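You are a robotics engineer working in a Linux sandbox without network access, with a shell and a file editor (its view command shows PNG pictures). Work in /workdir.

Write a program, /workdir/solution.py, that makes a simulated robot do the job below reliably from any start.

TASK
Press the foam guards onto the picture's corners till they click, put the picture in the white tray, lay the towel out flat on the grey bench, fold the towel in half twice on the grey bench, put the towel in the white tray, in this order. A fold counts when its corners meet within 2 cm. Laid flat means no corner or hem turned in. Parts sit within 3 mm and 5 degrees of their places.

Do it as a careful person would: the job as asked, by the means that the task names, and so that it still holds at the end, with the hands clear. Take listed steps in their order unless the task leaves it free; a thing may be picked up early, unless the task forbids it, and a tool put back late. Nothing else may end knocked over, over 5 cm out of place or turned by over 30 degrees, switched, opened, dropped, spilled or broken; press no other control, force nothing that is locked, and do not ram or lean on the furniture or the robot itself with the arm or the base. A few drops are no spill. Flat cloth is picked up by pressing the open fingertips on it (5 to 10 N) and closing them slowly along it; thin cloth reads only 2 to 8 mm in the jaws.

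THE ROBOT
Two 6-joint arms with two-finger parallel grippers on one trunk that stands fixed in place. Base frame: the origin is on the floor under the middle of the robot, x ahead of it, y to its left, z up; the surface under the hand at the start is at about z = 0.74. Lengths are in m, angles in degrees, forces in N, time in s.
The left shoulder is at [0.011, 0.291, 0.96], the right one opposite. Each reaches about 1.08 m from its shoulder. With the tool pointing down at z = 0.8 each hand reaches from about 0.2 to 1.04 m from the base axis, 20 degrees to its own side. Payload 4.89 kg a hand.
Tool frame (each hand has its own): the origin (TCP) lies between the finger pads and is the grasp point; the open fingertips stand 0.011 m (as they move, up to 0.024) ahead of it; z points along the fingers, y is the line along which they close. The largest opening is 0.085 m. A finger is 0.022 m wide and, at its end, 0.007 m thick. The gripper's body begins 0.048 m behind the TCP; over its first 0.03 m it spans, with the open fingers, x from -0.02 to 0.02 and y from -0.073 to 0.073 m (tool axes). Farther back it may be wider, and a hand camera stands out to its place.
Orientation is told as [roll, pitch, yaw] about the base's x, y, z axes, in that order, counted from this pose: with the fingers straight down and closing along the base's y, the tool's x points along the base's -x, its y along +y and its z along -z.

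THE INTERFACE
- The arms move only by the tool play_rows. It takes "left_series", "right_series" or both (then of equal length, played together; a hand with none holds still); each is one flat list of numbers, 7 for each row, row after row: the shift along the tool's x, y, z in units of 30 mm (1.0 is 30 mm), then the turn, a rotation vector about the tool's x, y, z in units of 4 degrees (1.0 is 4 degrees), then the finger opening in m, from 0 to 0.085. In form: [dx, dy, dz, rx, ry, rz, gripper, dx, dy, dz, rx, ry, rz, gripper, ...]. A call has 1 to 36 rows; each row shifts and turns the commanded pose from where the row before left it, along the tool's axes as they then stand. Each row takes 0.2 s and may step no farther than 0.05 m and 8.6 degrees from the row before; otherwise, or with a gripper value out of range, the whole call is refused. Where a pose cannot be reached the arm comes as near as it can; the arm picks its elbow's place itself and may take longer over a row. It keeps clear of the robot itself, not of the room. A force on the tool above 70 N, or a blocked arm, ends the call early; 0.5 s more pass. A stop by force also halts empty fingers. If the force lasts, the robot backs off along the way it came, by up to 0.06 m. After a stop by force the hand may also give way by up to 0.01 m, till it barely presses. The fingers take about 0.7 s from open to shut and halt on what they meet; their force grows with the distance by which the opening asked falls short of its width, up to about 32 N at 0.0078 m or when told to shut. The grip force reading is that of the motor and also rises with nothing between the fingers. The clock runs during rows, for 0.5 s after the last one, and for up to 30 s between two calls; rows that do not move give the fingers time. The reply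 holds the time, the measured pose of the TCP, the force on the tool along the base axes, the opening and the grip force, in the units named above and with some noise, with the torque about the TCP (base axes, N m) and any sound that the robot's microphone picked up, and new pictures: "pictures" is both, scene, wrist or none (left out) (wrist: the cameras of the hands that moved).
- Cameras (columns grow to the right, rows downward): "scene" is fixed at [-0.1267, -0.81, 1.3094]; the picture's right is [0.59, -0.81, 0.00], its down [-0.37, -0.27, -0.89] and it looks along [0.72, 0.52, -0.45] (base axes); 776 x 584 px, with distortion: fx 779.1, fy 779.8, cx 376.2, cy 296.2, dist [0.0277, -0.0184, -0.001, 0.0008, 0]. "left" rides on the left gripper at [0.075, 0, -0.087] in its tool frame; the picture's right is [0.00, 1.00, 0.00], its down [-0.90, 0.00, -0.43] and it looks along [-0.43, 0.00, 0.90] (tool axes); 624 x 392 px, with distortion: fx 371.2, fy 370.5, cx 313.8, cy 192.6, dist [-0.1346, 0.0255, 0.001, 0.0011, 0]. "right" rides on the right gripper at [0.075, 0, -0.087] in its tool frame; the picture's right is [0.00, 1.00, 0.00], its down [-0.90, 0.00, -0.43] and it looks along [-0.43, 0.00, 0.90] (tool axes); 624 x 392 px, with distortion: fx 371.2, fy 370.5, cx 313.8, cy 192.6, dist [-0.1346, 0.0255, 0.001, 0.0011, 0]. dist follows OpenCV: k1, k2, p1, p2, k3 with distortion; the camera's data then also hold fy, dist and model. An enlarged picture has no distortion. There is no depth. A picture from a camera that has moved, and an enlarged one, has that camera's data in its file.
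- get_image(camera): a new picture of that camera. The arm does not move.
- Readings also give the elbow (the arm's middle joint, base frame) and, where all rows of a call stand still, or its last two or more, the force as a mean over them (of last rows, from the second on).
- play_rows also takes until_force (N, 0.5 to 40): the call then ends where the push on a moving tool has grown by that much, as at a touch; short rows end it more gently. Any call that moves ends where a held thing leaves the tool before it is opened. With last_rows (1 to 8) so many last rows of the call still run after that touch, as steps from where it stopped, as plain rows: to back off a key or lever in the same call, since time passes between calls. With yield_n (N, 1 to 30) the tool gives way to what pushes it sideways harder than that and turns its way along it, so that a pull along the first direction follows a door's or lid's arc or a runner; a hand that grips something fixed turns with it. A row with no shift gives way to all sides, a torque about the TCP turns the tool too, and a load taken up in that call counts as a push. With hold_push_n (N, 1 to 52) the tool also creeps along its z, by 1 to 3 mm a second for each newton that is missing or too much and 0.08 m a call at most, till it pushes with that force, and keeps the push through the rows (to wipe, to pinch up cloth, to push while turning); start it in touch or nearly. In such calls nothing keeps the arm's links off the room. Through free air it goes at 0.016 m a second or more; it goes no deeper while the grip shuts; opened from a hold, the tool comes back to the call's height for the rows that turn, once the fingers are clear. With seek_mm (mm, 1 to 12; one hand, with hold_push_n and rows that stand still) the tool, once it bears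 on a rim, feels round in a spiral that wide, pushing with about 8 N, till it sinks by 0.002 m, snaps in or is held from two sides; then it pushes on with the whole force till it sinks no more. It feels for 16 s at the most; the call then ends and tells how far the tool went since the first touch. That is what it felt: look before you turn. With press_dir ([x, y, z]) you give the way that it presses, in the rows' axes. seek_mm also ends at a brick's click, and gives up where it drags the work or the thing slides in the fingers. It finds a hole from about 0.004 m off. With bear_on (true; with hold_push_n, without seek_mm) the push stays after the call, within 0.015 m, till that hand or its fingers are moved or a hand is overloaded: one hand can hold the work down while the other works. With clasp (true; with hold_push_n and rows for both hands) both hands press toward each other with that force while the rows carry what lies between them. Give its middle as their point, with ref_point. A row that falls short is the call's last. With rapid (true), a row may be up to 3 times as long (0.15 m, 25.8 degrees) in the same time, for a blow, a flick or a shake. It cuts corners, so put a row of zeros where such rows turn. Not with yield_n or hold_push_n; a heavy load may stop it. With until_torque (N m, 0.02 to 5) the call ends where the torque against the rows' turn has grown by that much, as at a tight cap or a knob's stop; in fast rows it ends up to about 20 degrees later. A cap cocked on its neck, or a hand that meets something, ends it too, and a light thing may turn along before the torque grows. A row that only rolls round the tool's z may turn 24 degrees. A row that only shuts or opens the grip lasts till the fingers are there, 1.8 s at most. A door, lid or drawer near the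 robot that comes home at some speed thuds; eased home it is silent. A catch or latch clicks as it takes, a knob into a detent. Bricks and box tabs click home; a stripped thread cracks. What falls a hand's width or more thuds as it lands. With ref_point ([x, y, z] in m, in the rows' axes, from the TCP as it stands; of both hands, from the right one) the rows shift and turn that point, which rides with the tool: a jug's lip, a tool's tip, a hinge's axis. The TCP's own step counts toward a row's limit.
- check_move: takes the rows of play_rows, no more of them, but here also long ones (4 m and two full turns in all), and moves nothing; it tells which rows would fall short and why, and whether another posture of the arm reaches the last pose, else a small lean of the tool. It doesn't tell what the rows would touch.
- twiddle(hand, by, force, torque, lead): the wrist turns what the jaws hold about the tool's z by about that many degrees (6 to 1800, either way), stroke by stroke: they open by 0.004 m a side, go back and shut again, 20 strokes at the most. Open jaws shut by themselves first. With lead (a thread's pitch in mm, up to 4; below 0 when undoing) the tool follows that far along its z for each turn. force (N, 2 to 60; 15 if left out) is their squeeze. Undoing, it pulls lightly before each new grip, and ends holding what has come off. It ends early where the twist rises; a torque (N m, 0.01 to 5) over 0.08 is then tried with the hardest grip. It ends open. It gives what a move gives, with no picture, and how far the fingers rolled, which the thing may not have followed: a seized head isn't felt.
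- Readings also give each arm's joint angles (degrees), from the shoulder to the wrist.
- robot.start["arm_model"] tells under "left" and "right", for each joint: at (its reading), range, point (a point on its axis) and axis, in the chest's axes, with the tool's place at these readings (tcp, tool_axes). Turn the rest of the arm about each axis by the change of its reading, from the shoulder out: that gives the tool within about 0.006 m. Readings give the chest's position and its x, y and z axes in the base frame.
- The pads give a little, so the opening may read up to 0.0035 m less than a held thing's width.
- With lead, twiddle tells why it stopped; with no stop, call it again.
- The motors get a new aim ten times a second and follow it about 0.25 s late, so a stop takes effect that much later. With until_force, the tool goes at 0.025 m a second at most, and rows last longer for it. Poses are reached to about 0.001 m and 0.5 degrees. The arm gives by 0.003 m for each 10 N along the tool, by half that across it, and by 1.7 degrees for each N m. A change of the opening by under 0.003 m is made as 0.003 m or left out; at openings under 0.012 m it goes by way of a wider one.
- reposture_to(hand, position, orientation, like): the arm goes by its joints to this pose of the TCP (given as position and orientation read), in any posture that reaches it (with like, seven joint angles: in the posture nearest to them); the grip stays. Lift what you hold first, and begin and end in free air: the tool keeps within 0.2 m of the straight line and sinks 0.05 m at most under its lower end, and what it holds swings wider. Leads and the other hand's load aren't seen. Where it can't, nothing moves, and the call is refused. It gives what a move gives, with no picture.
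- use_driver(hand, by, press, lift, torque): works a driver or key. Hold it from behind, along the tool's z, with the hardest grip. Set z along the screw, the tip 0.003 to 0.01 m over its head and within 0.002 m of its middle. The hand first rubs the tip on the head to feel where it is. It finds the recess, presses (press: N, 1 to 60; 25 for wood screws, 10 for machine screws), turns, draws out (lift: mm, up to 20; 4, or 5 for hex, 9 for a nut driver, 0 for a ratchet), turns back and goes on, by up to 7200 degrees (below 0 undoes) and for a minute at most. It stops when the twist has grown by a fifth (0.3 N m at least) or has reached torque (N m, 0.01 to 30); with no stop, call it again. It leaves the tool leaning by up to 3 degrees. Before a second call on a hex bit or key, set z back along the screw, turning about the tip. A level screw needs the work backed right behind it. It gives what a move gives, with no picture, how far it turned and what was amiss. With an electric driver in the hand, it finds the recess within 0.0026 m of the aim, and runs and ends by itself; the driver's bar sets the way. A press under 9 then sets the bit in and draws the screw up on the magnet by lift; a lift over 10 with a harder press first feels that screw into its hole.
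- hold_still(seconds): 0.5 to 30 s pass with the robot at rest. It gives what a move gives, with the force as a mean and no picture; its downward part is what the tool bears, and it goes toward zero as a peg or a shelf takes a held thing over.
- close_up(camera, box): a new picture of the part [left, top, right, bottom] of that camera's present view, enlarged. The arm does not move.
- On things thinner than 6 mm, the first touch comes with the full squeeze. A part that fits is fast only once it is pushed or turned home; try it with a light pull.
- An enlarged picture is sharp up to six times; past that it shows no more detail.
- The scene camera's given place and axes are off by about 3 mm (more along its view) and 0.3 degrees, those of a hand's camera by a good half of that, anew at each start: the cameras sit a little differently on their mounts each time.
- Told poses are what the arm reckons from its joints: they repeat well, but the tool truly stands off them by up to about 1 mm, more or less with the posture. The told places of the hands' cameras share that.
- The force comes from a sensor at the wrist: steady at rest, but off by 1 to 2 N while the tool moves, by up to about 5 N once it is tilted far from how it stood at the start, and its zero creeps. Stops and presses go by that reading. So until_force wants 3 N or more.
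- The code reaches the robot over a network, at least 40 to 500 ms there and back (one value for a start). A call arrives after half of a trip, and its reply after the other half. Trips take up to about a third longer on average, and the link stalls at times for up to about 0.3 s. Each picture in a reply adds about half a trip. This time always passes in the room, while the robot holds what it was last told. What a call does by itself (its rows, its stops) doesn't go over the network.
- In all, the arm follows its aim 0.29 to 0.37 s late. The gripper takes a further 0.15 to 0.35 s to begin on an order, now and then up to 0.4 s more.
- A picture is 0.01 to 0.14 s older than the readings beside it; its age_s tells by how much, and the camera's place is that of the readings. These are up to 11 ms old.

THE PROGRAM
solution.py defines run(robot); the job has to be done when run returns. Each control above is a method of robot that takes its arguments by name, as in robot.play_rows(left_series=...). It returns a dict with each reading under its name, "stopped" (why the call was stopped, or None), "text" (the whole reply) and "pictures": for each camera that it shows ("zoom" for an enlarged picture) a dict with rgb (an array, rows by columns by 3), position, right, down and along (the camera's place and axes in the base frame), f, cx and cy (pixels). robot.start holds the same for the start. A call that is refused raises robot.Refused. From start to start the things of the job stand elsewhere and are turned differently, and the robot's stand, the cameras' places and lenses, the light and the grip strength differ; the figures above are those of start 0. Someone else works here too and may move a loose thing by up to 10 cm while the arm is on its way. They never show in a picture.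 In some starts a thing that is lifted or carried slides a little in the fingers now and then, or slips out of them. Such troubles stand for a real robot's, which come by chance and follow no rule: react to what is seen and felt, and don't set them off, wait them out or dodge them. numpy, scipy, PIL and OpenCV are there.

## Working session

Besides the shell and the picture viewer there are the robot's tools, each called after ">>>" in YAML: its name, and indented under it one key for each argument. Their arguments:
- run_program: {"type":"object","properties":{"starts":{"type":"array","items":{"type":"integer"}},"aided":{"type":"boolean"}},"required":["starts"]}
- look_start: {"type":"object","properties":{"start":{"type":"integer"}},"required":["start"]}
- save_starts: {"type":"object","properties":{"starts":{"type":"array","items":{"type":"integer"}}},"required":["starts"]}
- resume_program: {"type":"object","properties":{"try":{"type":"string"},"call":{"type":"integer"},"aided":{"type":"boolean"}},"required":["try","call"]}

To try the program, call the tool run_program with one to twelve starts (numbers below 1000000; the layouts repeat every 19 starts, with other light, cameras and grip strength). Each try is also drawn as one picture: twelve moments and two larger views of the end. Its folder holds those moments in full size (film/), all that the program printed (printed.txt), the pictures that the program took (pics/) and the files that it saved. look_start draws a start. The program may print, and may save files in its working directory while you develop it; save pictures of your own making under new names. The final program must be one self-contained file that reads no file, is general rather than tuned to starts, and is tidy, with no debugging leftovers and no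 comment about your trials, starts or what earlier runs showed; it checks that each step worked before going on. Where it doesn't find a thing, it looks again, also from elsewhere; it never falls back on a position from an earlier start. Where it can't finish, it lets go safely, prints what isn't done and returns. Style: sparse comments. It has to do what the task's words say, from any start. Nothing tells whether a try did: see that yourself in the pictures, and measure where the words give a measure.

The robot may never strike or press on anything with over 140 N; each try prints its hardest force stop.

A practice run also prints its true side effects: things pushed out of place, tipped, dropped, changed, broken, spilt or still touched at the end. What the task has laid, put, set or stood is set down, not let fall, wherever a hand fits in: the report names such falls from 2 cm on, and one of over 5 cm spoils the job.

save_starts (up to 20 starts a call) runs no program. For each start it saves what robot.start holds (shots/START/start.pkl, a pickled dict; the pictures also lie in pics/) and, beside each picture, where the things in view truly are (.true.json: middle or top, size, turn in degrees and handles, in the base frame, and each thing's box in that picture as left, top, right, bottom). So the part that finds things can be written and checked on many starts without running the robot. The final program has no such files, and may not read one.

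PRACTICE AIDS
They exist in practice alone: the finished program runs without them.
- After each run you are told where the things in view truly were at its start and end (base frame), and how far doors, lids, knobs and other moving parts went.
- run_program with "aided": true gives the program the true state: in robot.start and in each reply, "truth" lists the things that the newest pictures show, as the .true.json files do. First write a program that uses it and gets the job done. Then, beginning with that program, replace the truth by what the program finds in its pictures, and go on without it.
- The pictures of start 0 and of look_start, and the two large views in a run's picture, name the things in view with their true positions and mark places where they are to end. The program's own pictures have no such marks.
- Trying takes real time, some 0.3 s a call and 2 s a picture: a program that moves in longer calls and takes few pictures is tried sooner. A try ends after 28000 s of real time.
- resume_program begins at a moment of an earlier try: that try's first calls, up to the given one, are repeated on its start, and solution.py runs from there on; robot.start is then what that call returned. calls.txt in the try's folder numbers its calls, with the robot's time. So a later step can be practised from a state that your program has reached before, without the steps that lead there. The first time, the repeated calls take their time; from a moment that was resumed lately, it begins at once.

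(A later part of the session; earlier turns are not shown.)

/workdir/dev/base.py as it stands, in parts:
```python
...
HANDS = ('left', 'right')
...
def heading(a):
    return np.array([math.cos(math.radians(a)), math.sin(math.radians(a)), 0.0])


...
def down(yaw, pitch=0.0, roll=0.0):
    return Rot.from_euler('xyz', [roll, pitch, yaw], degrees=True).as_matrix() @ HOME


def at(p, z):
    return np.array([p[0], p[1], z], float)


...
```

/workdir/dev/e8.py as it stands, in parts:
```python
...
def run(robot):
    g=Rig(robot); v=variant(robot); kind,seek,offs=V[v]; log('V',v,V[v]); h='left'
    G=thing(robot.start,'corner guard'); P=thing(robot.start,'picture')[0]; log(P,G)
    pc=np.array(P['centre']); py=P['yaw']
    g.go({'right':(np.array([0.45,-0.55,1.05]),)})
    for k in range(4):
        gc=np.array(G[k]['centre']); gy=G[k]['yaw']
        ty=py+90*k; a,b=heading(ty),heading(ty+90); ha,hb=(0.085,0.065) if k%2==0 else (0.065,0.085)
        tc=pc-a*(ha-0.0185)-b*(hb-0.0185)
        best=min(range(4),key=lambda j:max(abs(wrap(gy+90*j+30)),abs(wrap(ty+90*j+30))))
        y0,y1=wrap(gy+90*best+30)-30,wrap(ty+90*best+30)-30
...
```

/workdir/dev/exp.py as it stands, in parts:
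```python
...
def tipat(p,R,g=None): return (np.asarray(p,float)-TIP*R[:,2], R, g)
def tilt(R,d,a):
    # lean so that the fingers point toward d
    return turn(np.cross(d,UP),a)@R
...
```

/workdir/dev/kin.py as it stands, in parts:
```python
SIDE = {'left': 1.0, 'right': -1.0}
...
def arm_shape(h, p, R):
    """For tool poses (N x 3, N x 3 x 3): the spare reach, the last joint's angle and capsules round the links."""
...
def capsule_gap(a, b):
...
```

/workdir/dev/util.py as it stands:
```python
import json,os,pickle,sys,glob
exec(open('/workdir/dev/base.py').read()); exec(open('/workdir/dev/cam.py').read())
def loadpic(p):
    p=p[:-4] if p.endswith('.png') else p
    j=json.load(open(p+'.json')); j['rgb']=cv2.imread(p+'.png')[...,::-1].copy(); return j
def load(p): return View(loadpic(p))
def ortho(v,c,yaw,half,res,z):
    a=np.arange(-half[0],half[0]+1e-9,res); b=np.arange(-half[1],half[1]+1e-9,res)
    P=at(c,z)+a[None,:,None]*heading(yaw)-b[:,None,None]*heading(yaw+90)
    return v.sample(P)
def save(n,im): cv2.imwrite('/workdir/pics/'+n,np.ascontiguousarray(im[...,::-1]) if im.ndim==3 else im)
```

View /workdir/pics/m.png

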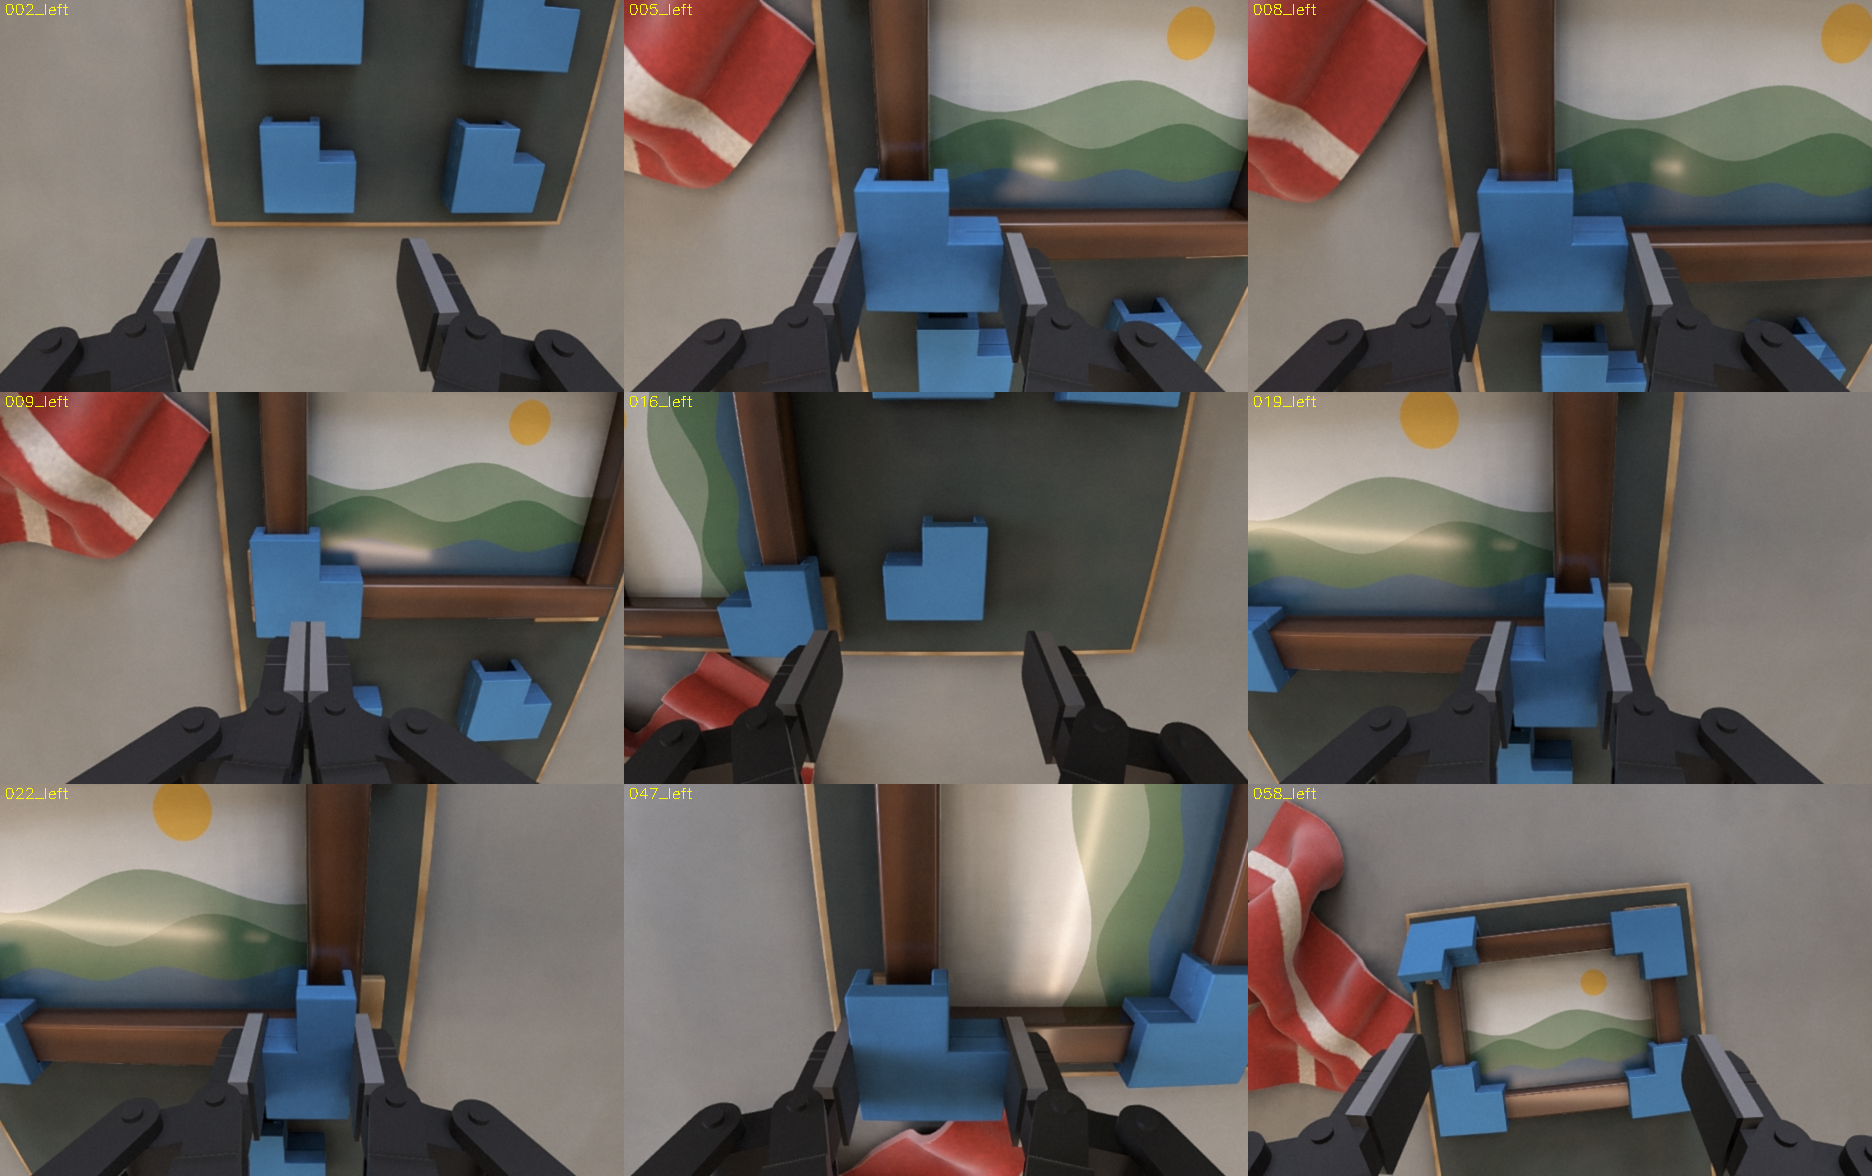

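```bash
cd /workdir; for s in 9 28 47 66 85 104 123 142 161 180 199 218; do head -1 runs/008_start$s/log.txt; grep -E "^(FOLD1|FOLD2|MOVED)" runs/008_start$s/log.txt | cut -c1-250; done; python3 - <<'EOF'
import json,numpy as np
for s in range(19):
    T=json.load(open(f'/workdir/shots/{s}/pics/000_scene.true.json'))['things']
    for f in ('left','right'):
        T+=json.load(open(f'/workdir/shots/{s}/pics/000_{f}.true.json'))['things']
    g=lambda n,k:[t for t in T if t['name']==n and k in t][0]
    p=g('picture','centre');tr=g('white tray','centre');b=g('picture board','centre');be=g('grey bench','top')
    print(s,'pic',p['centre'][:2],p['yaw'],'dR %.2f'%np.hypot(p['centre'][0]-.06,p['centre'][1]+.42),'tray',tr['centre'][:2],tr['yaw'],'dL %.2f'%np.hypot(tr['centre'][0]-.06,tr['centre'][1]-.42),'board',b['centre'][:2],'front %.2f'%(be['top'][0]-.4),'by',be['top'][1])
EOF
```

```text
V 0 (40, 7, 15, 0)
FOLD1 ([[0.71, -0.17, 0.744], [0.414, -0.175, 0.748], [0.413, -0.192, 0.743], [0.707, -0.185, 0.743]], 0.5, 0.759) ERR [ 1. 17.  5.] [ 3. 15.  1.]
FOLD2 ([[0.599, -0.146, 0.744], [0.556, -0.15, 0.743], [0.592, -0.164, 0.743], [0.595, -0.16, 0.747]], 0.28, 0.775) ERR [[14.0, 9.0], [-29.0, 5.0], [7.0, -9.0], [10.0, -5.0]]
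MOVED ([[0.578, -0.152, 0.752], [0.583, -0.162, 0.743], [0.561, -0.157, 0.748], [0.573, -0.165, 0.752]], 0.25, 0.776) ERR [[4.0, 7.0], [9.0, -3.0], [-13.0, 2.0], [-1.0, -6.0]]
V 1 (40, 12, 15, 0)
FOLD1 ([[0.713, -0.149, 0.746], [0.414, -0.15, 0.75], [0.418, -0.151, 0.743], [0.715, -0.158, 0.743]], 0.5, 0.774) ERR [-4.  1.  7.] [-2.  9.  3.]
FOLD2 ([[0.586, -0.165, 0.743], [0.569, -0.17, 0.743], [0.497, -0.234, 0.743], [0.635, -0.242, 0.744]], 0.32, 0.781) ERR [[14.0, 38.0], [-3.0, 33.0], [-75.0, -31.0], [63.0, -39.0]]
MOVED ([[0.581, -0.091, 0.743], [0.573, -0.121, 0.743], [0.455, -0.252, 0.743], [0.643, -0.239, 0.743]], 0.27, 0.806) ERR [[18.0, 85.0], [10.0, 55.0], [-108.0, -76.0], [80.0, -63.0]]
V 2 (40, 20, 15, 0)
FOLD1 ([[0.713, -0.176, 0.744], [0.415, -0.174, 0.748], [0.415, -0.195, 0.743], [0.711, -0.191, 0.743]], 0.5, 0.758) ERR [ 0. 21.  5.] [ 2. 15.  1.]
FOLD2 ([[0.582, -0.146, 0.743], [0.562, -0.157, 0.743], [0.475, -0.323, 0.744], [0.623, -0.29, 0.747]], 0.34, 0.784) ERR [[21.0, 83.0], [2.0, 72.0], [-86.0, -94.0], [62.0, -61.0]]
MOVED ([[0.582, -0.149, 0.743], [0.562, -0.158, 0.743], [0.473, -0.324, 0.744], [0.622, -0.294, 0.747]], 0.34, 0.784) ERR [[22.0, 82.0], [2.0, 73.0], [-87.0, -93.0], [62.0, -63.0]]
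V 3 (60, 7, 15, 0)
FOLD1 ([[0.721, -0.146, 0.745], [0.422, -0.136, 0.747], [0.421, -0.157, 0.743], [0.717, -0.162, 0.743]], 0.52, 0.772) ERR [ 1. 21.  4.] [ 4. 16.  2.]
FOLD2 ([[0.577, -0.156, 0.744], [0.545, -0.155, 0.743], [0.572, -0.179, 0.743], [0.577, -0.173, 0.747]], 0.28, 0.777) ERR [[9.0, 10.0], [-23.0, 11.0], [4.0, -13.0], [9.0, -7.0]]
MOVED ([[0.578, -0.15, 0.746], [0.544, -0.141, 0.743], [0.577, -0.168, 0.743], [0.579, -0.167, 0.748]], 0.26, 0.778) ERR [[9.0, 7.0], [-25.0, 16.0], [8.0, -12.0], [10.0, -11.0]]
V 4 (60, 12, 15, 0)
FOLD1 ([[0.713, -0.173, 0.743], [0.417, -0.171, 0.749], [0.416, -0.185, 0.743], [0.713, -0.186, 0.743]], 0.51, 0.756) ERR [ 1. 14.  6.] [ 0. 13.  0.]
FOLD2 ([[0.584, -0.152, 0.749], [0.553, -0.153, 0.743], [0.574, -0.166, 0.743], [0.582, -0.163, 0.747]], 0.27, 0.77) ERR [[11.0, 7.0], [-20.0, 6.0], [1.0, -8.0], [9.0, -5.0]]
MOVED ([[0.565, -0.154, 0.755], [0.545, -0.153, 0.743], [0.564, -0.168, 0.746], [0.565, -0.162, 0.752]], 0.26, 0.774) ERR [[5.0, 5.0], [-15.0, 6.0], [4.0, -9.0], [5.0, -3.0]]
V 5 (80, 10, 15, 0)
FOLD1 ([[0.695, -0.123, 0.743], [0.402, -0.155, 0.743], [0.453, -0.131, 0.743], [0.737, -0.188, 0.749]], 0.55, 0.759) ERR [-51. -24.   0.] [-42.  65.  -6.]
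FOLD2 ([[0.54, -0.133, 0.743], [0.564, -0.174, 0.743], [0.54, -0.153, 0.746], [0.591, -0.191, 0.745]], 0.31, 0.772) ERR [[-19.0, 30.0], [5.0, -11.0], [-19.0, 10.0], [32.0, -28.0]]
MOVED ([[0.528, -0.129, 0.743], [0.555, -0.179, 0.743], [0.525, -0.149, 0.744], [0.579, -0.187, 0.748]], 0.3, 0.774) ERR [[-19.0, 32.0], [8.0, -18.0], [-22.0, 12.0], [32.0, -26.0]]
V 6 (40, 7, 25, 0)
FOLD1 ([[0.709, -0.169, 0.744], [0.414, -0.172, 0.75], [0.414, -0.183, 0.743], [0.709, -0.182, 0.743]], 0.51, 0.764) ERR [ 0. 11.  7.] [ 0. 13.  1.]
FOLD2 ([[0.593, -0.149, 0.744], [0.564, -0.158, 0.743], [0.587, -0.167, 0.743], [0.596, -0.165, 0.746]], 0.28, 0.771) ERR [[8.0, 11.0], [-21.0, 2.0], [2.0, -7.0], [11.0, -5.0]]
MOVED ([[0.576, -0.147, 0.754], [0.579, -0.164, 0.743], [0.563, -0.162, 0.748], [0.574, -0.158, 0.751]], 0.25, 0.775) ERR [[3.0, 11.0], [6.0, -6.0], [-10.0, -4.0], [1.0, -0.0]]
V 7 (60, 12, 25, 0)
FOLD1 ([[0.72, -0.149, 0.743], [0.422, -0.138, 0.747], [0.42, -0.159, 0.743], [0.717, -0.167, 0.743]], 0.52, 0.773) ERR [ 2. 21.  4.] [ 3. 18.  0.]
FOLD2 ([[0.58, -0.158, 0.744], [0.561, -0.157, 0.743], [0.572, -0.175, 0.745], [0.581, -0.175, 0.75]], 0.27, 0.773) ERR [[6.0, 8.0], [-12.0, 9.0], [-2.0, -9.0], [7.0, -9.0]]
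MOVED ([[0.58, -0.158, 0.753], [0.56, -0.156, 0.743], [0.578, -0.177, 0.744], [0.563, -0.179, 0.763]], 0.27, 0.777) ERR [[10.0, 9.0], [-10.0, 11.0], [8.0, -10.0], [-7.0, -12.0]]
V 8 (40, 4, 15, 0)
FOLD1 ([[0.713, -0.172, 0.747], [0.417, -0.17, 0.751], [0.417, -0.181, 0.744], [0.71, -0.179, 0.743]], 0.5, 0.756) ERR [ 0. 11.  7.] [3. 7. 4.]
FOLD2 ([[0.597, -0.161, 0.749], [0.567, -0.159, 0.743], [0.586, -0.17, 0.743], [0.594, -0.169, 0.746]], 0.27, 0.77) ERR [[11.0, 4.0], [-19.0, 6.0], [0.0, -5.0], [8.0, -4.0]]
MOVED ([[0.572, -0.153, 0.76], [0.578, -0.148, 0.743], [0.559, -0.131, 0.746], [0.571, -0.157, 0.755]], 0.26, 0.779) ERR [[2.0, -6.0], [8.0, -1.0], [-11.0, 16.0], [1.0, -10.0]]
V 9 (60, 7, 8, 0)
FOLD1 ([[0.719, -0.148, 0.744], [0.421, -0.138, 0.747], [0.419, -0.156, 0.743], [0.716, -0.164, 0.743]], 0.51, 0.773) ERR [ 2. 18.  4.] [ 3. 16.  1.]
FOLD2 ([[0.577, -0.156, 0.743], [0.544, -0.154, 0.743], [0.574, -0.174, 0.743], [0.578, -0.172, 0.748]], 0.28, 0.778) ERR [[9.0, 8.0], [-24.0, 10.0], [6.0, -10.0], [10.0, -8.0]]
MOVED ([[0.577, -0.151, 0.743], [0.541, -0.146, 0.743], [0.574, -0.167, 0.743], [0.578, -0.166, 0.748]], 0.27, 0.778) ERR [[10.0, 7.0], [-26.0, 12.0], [7.0, -10.0], [11.0, -9.0]]
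V 10 (50, 7, 17, 1)
FOLD1 ([[0.713, -0.171, 0.744], [0.417, -0.174, 0.75], [0.416, -0.183, 0.743], [0.713, -0.184, 0.743]], 0.5, 0.763) ERR [1. 9. 7.] [ 0. 13.  1.]
FOLD2 ([[0.59, -0.151, 0.749], [0.492, -0.145, 0.743], [0.51, -0.149, 0.743], [0.594, -0.16, 0.746]], 0.31, 0.775) ERR [[43.0, 0.0], [-54.0, 6.0], [-36.0, 2.0], [47.0, -9.0]]
MOVED ([[0.602, -0.16, 0.749], [0.515, -0.151, 0.743], [0.518, -0.154, 0.749], [0.603, -0.168, 0.745]], 0.31, 0.777) ERR [[42.0, -2.0], [-44.0, 7.0], [-41.0, 4.0], [43.0, -10.0]]
V 11 (70, 12, 25, 1)
FOLD1 ([[0.721, -0.148, 0.743], [0.422, -0.136, 0.748], [0.419, -0.153, 0.743], [0.717, -0.162, 0.743]], 0.51, 0.772) ERR [ 3. 17.  5.] [ 4. 14.  0.]
FOLD2 ([[0.59, -0.157, 0.743], [0.512, -0.155, 0.743], [0.575, -0.2, 0.743], [0.598, -0.18, 0.743]], 0.31, 0.782) ERR [[21.0, 16.0], [-57.0, 18.0], [6.0, -27.0], [29.0, -7.0]]
MOVED ([[0.533, -0.143, 0.744], [0.436, -0.16, 0.743], [0.52, -0.173, 0.743], [0.546, -0.16, 0.744]], 0.25, 0.794) ERR [[24.0, 16.0], [-73.0, -1.0], [11.0, -14.0], [37.0, -1.0]]
0 pic [0.61, 0.011] -164.0 dR 0.70 tray [0.565, -0.541] -94.0 dL 1.09 board [0.588, 0.086] front 0.37 by -0.22
1 pic [0.618, 0.029] -125.0 dR 0.72 tray [0.524, -0.553] -101.0 dL 1.08 board [0.554, 0.074] front 0.32 by -0.22
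2 pic [0.595, -0.022] 177.0 dR 0.67 tray [0.458, -0.547] -91.0 dL 1.05 board [0.599, 0.056] front 0.27 by -0.27
3 pic [0.701, 0.171] 10.0 dR 0.87 tray [0.612, -0.447] -73.0 dL 1.03 board [0.714, 0.094] front 0.42 by -0.17
4 pic [0.493, -0.043] 158.0 dR 0.57 tray [0.462, -0.509] -82.0 dL 1.01 board [0.522, 0.029] front 0.27 by -0.27
5 pic [0.45, 0.001] -170.0 dR 0.57 tray [0.474, -0.424] -111.0 dL 0.94 board [0.436, 0.078] front 0.27 by -0.17
6 pic [0.678, 0.286] -18.0 dR 0.94 tray [0.483, -0.477] -90.0 dL 0.99 board [0.654, 0.212] front 0.32 by -0.12
7 pic [0.704, 0.091] -106.0 dR 0.82 tray [0.545, -0.604] -88.0 dL 1.13 board [0.629, 0.112] front 0.37 by -0.27
8 pic [0.525, -0.01] 131.0 dR 0.62 tray [0.509, -0.529] -103.0 dL 1.05 board [0.584, 0.041] front 0.32 by -0.27
9 pic [0.566, 0.032] 96.0 dR 0.68 tray [0.516, -0.661] -94.0 dL 1.17 board [0.644, 0.04] front 0.32 by -0.32
10 pic [0.755, 0.149] -56.0 dR 0.90 tray [0.541, -0.507] -82.0 dL 1.04 board [0.69, 0.105] front 0.37 by -0.22
11 pic [0.373, -0.022] 157.0 dR 0.51 tray [0.384, -0.571] -85.0 dL 1.04 board [0.403, 0.05] front 0.22 by -0.22
12 pic [0.661, 0.027] -92.0 dR 0.75 tray [0.453, -0.557] -85.0 dL 1.05 board [0.583, 0.029] front 0.27 by -0.32
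13 pic [0.566, 0.026] 41.0 dR 0.67 tray [0.476, -0.569] -107.0 dL 1.07 board [0.617, -0.034] front 0.27 by -0.32
14 pic [0.718, 0.234] -81.0 dR 0.93 tray [0.473, -0.414] -62.0 dL 0.93 board [0.641, 0.222] front 0.27 by -0.12
15 pic [0.368, 0.18] 3.0 dR 0.67 tray [0.398, -0.476] -92.0 dL 0.96 board [0.372, 0.102] front 0.22 by -0.17
16 pic [0.442, 0.111] -4.0 dR 0.65 tray [0.478, -0.543] -68.0 dL 1.05 board [0.437, 0.033] front 0.27 by -0.27
17 pic [0.623, 0.163] -109.0 dR 0.81 tray [0.389, -0.459] -99.0 dL 0.94 board [0.549, 0.189] front 0.22 by -0.17
18 pic [0.426, 0.099] 104.0 dR 0.64 tray [0.473, -0.54] -87.0 dL 1.05 board [0.502, 0.117] front 0.27 by -0.22
```

```bash
cd /workdir; cat > dev/layouts.py <<'EOF'
exec(open('/workdir/dev/util.py').read())
def truth(s):
    T=[]
    for f in ('scene','left','right'):
        T+=json.load(open(f'/workdir/shots/{s}/pics/000_{f}.true.json'))['things']
    g=lambda n,k:[t for t in T if t['name']==n and k in t][0]
    gs={tuple(t['centre']):t for t in T if t['name']=='corner guard'}
    return dict(pic=g('picture','centre'),tray=g('white tray','centre'),board=g('picture board','centre'),bench=g('grey bench','top'),towel=g('towel','centre'),guards=list(gs.values()))
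def rect(c,yaw,a,b):
    return np.array([at(c,0)+i*a/2*heading(yaw)+j*b/2*heading(yaw+90) for i,j in((1,1),(-1,1),(-1,-1),(1,-1))])[:,:2]
if __name__=='__main__':
    ims=[]
    for s in range(19):
        t=truth(s); K=250; im=np.full((270,380,3),255,np.uint8)
        px=lambda P:np.int32(np.c_[(0.6-np.atleast_2d(P)[:,1])*K,(1.2-np.atleast_2d(P)[:,0])*K])
        cv2.fillPoly(im,[px(rect(t['bench']['top'],0,0.8,1.58))],(210,210,210))
        cv2.fillPoly(im,[px(rect(t['board']['centre'],t['board']['yaw'],0.22,0.34))],(40,90,40))
        cv2.fillPoly(im,[px(rect(t['pic']['centre'],t['pic']['yaw'],0.17,0.13))],(40,70,140))
        cv2.fillPoly(im,[px(rect(t['tray']['centre'],t['tray']['yaw'],0.23,0.29))],(150,220,240))
        cv2.fillPoly(im,[px(np.array(t['towel']['corners'])[:,:2])],(60,60,230))
        for y in (0.42,-0.42): cv2.circle(im,tuple(px([0.06,y])[0].tolist()),int(0.92*K),(255,0,0),1)
        cv2.polylines(im,[px(rect([1.03,0.37],0,0.30,0.42))],True,(0,0,0),1)
        cv2.putText(im,str(s),(4,260),0,0.7,(0,0,0),2); ims.append(im)
    ims.append(np.full_like(im,255))
    cv2.imwrite('/workdir/pics/m.png',np.vstack([np.hstack(ims[i:i+5]) for i in range(0,20,5)]))
EOF
python3 dev/layouts.py
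```

```text
(no output)
```

View /workdir/pics/m.png

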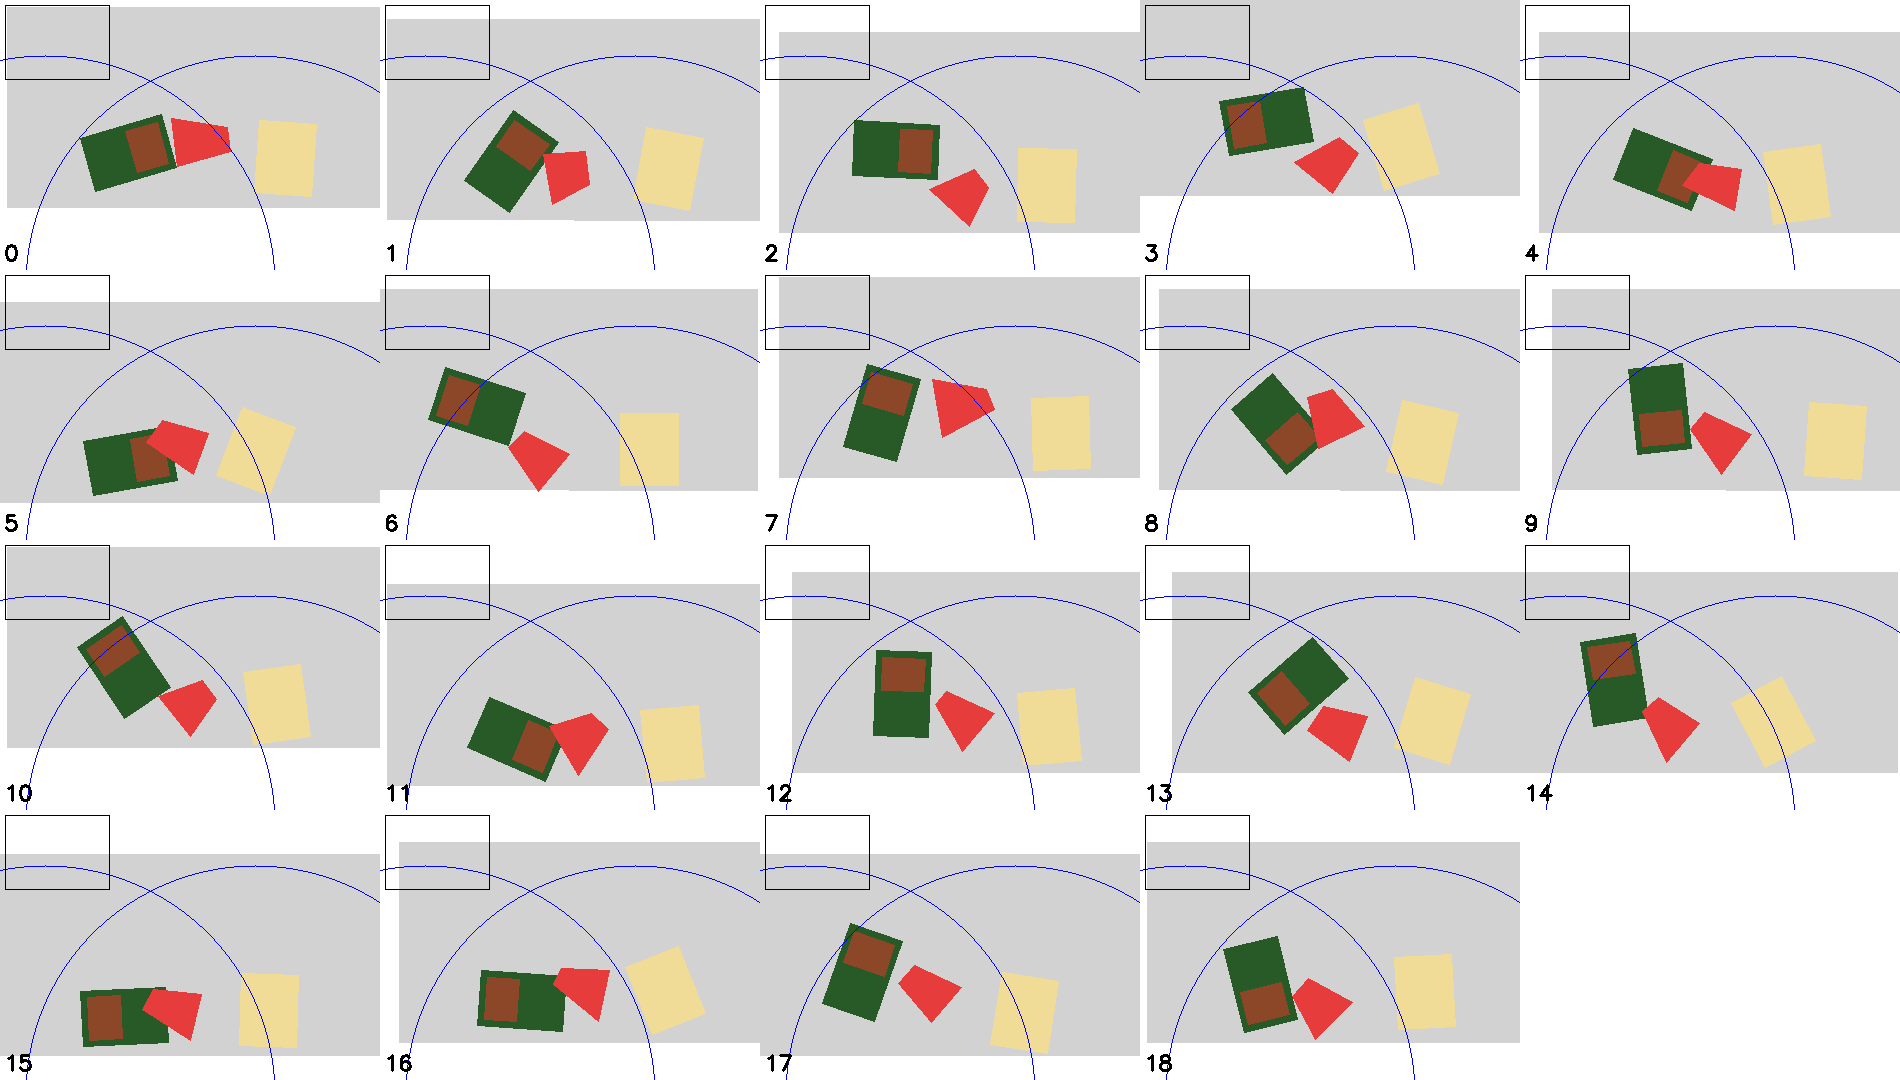

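```bash
cd /workdir; cat > dev/kcheck.py <<'EOF'
exec(open('/workdir/dev/util.py').read()); exec(open('/workdir/dev/kin.py').read()); exec(open('/workdir/dev/exp.py').read())
def chk(poses):
    L={};s=''
    for h,(p,R,*_) in poses.items():
        sp,roll,l=arm_shape(h,p[None],R[None]); L[h]=l
        own=min(capsule_gap(a,b)[0] for a in l[:2] for b in l[4:])
        low=min(min(a[0][0,2],a[1][0,2])-a[2] for a in l[3:9])
        s+=f'{h[0]} sp {sp[0]:.3f} roll {roll[0]:4.0f} own {own:.3f} low {low-0.74:.3f} | '
    if len(L)==2: s+='gap %.3f'%min(capsule_gap(a,b)[0] for a in L['left'] for b in L['right'])
    return s
if __name__=='__main__':
  X=np.array([1.,0,0])
  for yc in (-0.08,):
    for name,yaw,pts in (('d=-x',180,[(0.80,-30),(0.80,0),(0.75,-30),(0.5,60),(0.45,60),(0.5,45)]),('d=+x',0,[(0.45,30),(0.45,45),(0.75,-45),(0.75,-60),(0.70,-60)])):
        for x,a in pts:
            print(name,x,a,chk({h:tipat([x,yc+SIDE[h]*0.085,0.76],tilt(down(yaw),X,a)) for h in HANDS}))
    for x,z,a in ((0.87,1.17,45),(0.92,1.17,45),(0.8,1.17,30),(0.7,1.17,0),(0.4,0.75,0),(0.35,0.75,0),(0.3,0.75,0)):
        print('flat',x,z,a,chk({h:tipat([x,yc+SIDE[h]*0.11,z],tilt(down(0),X,a)) for h in HANDS}))
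    for y in (0.1,-0.05,-0.2):
      for near in HANDS:
        print('fold1',y,near,chk({h:tipat([0.62+(-0.135 if h==near else 0.135),y,0.76],down(0)) for h in HANDS}))
EOF
python3 dev/kcheck.py
```

```text
d=-x 0.8 -30 l sp -0.056 roll -165 own 0.345 low 0.053 | r sp 0.001 roll  173 own 0.289 low 0.053 | gap 0.040
d=-x 0.8 0 l sp 0.076 roll -160 own 0.288 low 0.074 | r sp 0.143 roll  171 own 0.288 low 0.074 | gap 0.040
d=-x 0.75 -30 l sp -0.011 roll -164 own 0.299 low 0.053 | r sp 0.049 roll  173 own 0.287 low 0.053 | gap 0.040
d=-x 0.5 60 l sp 0.410 roll -152 own 0.200 low 0.028 | r sp 0.527 roll  166 own 0.102 low 0.020 | gap 0.040
d=-x 0.45 60 l sp 0.434 roll -148 own 0.193 low 0.032 | r sp 0.556 roll  163 own 0.077 low 0.022 | gap 0.040
d=-x 0.5 45 l sp 0.424 roll -147 own 0.233 low 0.051 | r sp 0.546 roll  163 own 0.135 low 0.051 | gap 0.040
d=+x 0.45 30 l sp 0.439 roll   38 own 0.220 low 0.053 | r sp 0.568 roll  -20 own 0.125 low 0.053 | gap 0.040
d=+x 0.45 45 l sp 0.451 roll   37 own 0.216 low 0.020 | r sp 0.582 roll  -20 own 0.106 low 0.020 | gap 0.040
d=+x 0.75 -45 l sp -0.074 roll   12 own 0.317 low 0.051 | r sp -0.018 roll   -6 own 0.254 low 0.051 | gap 0.040
d=+x 0.75 -60 l sp -0.132 roll    9 own 0.343 low 0.034 | r sp -0.078 roll   -4 own 0.282 low 0.034 | gap 0.040
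d=+x 0.7 -60 l sp -0.086 roll    9 own 0.299 low 0.034 | r sp -0.029 roll   -4 own 0.235 low 0.034 | gap 0.040
flat 0.87 1.17 45 l sp 0.089 roll   16 own 0.290 low 0.430 | r sp 0.152 roll   -6 own 0.291 low 0.430 | gap 0.090
flat 0.92 1.17 45 l sp 0.050 roll   15 own 0.289 low 0.430 | r sp 0.110 roll   -6 own 0.290 low 0.430 | gap 0.090
flat 0.8 1.17 30 l sp 0.082 roll   19 own 0.288 low 0.463 | r sp 0.144 roll   -8 own 0.288 low 0.463 | gap 0.090
flat 0.7 1.17 0 l sp 0.022 roll   21 own 0.288 low 0.484 | r sp 0.077 roll   -8 own 0.287 low 0.484 | gap 0.090
flat 0.4 0.75 0 l sp 0.413 roll   34 own 0.232 low 0.064 | r sp 0.524 roll  -15 own 0.157 low 0.064 | gap 0.090
flat 0.35 0.75 0 l sp 0.446 roll   37 own 0.212 low 0.064 | r sp 0.566 roll  -17 own 0.123 low 0.064 | gap 0.090
flat 0.3 0.75 0 l sp 0.475 roll   41 own 0.193 low 0.064 | r sp 0.605 roll  -20 own 0.089 low 0.064 | gap 0.090
fold1 0.1 left l sp 0.397 roll   22 own 0.241 low 0.074 | r sp 0.057 roll  -28 own 0.287 low 0.074 | gap 0.090
fold1 0.1 right l sp 0.160 roll   15 own 0.289 low 0.074 | r sp 0.255 roll  -39 own 0.289 low 0.074 | gap 0.077
fold1 -0.05 left l sp 0.294 roll   36 own 0.282 low 0.074 | r sp 0.138 roll  -18 own 0.288 low 0.074 | gap 0.080
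fold1 -0.05 right l sp 0.086 roll   25 own 0.288 low 0.074 | r sp 0.365 roll  -27 own 0.257 low 0.074 | gap 0.087
fold1 -0.2 left l sp 0.174 roll   45 own 0.289 low 0.074 | r sp 0.197 roll   -7 own 0.289 low 0.074 | gap 0.074
fold1 -0.2 right l sp -0.007 roll   33 own 0.294 low 0.074 | r sp 0.452 roll  -11 own 0.208 low 0.074 | gap 0.098
```

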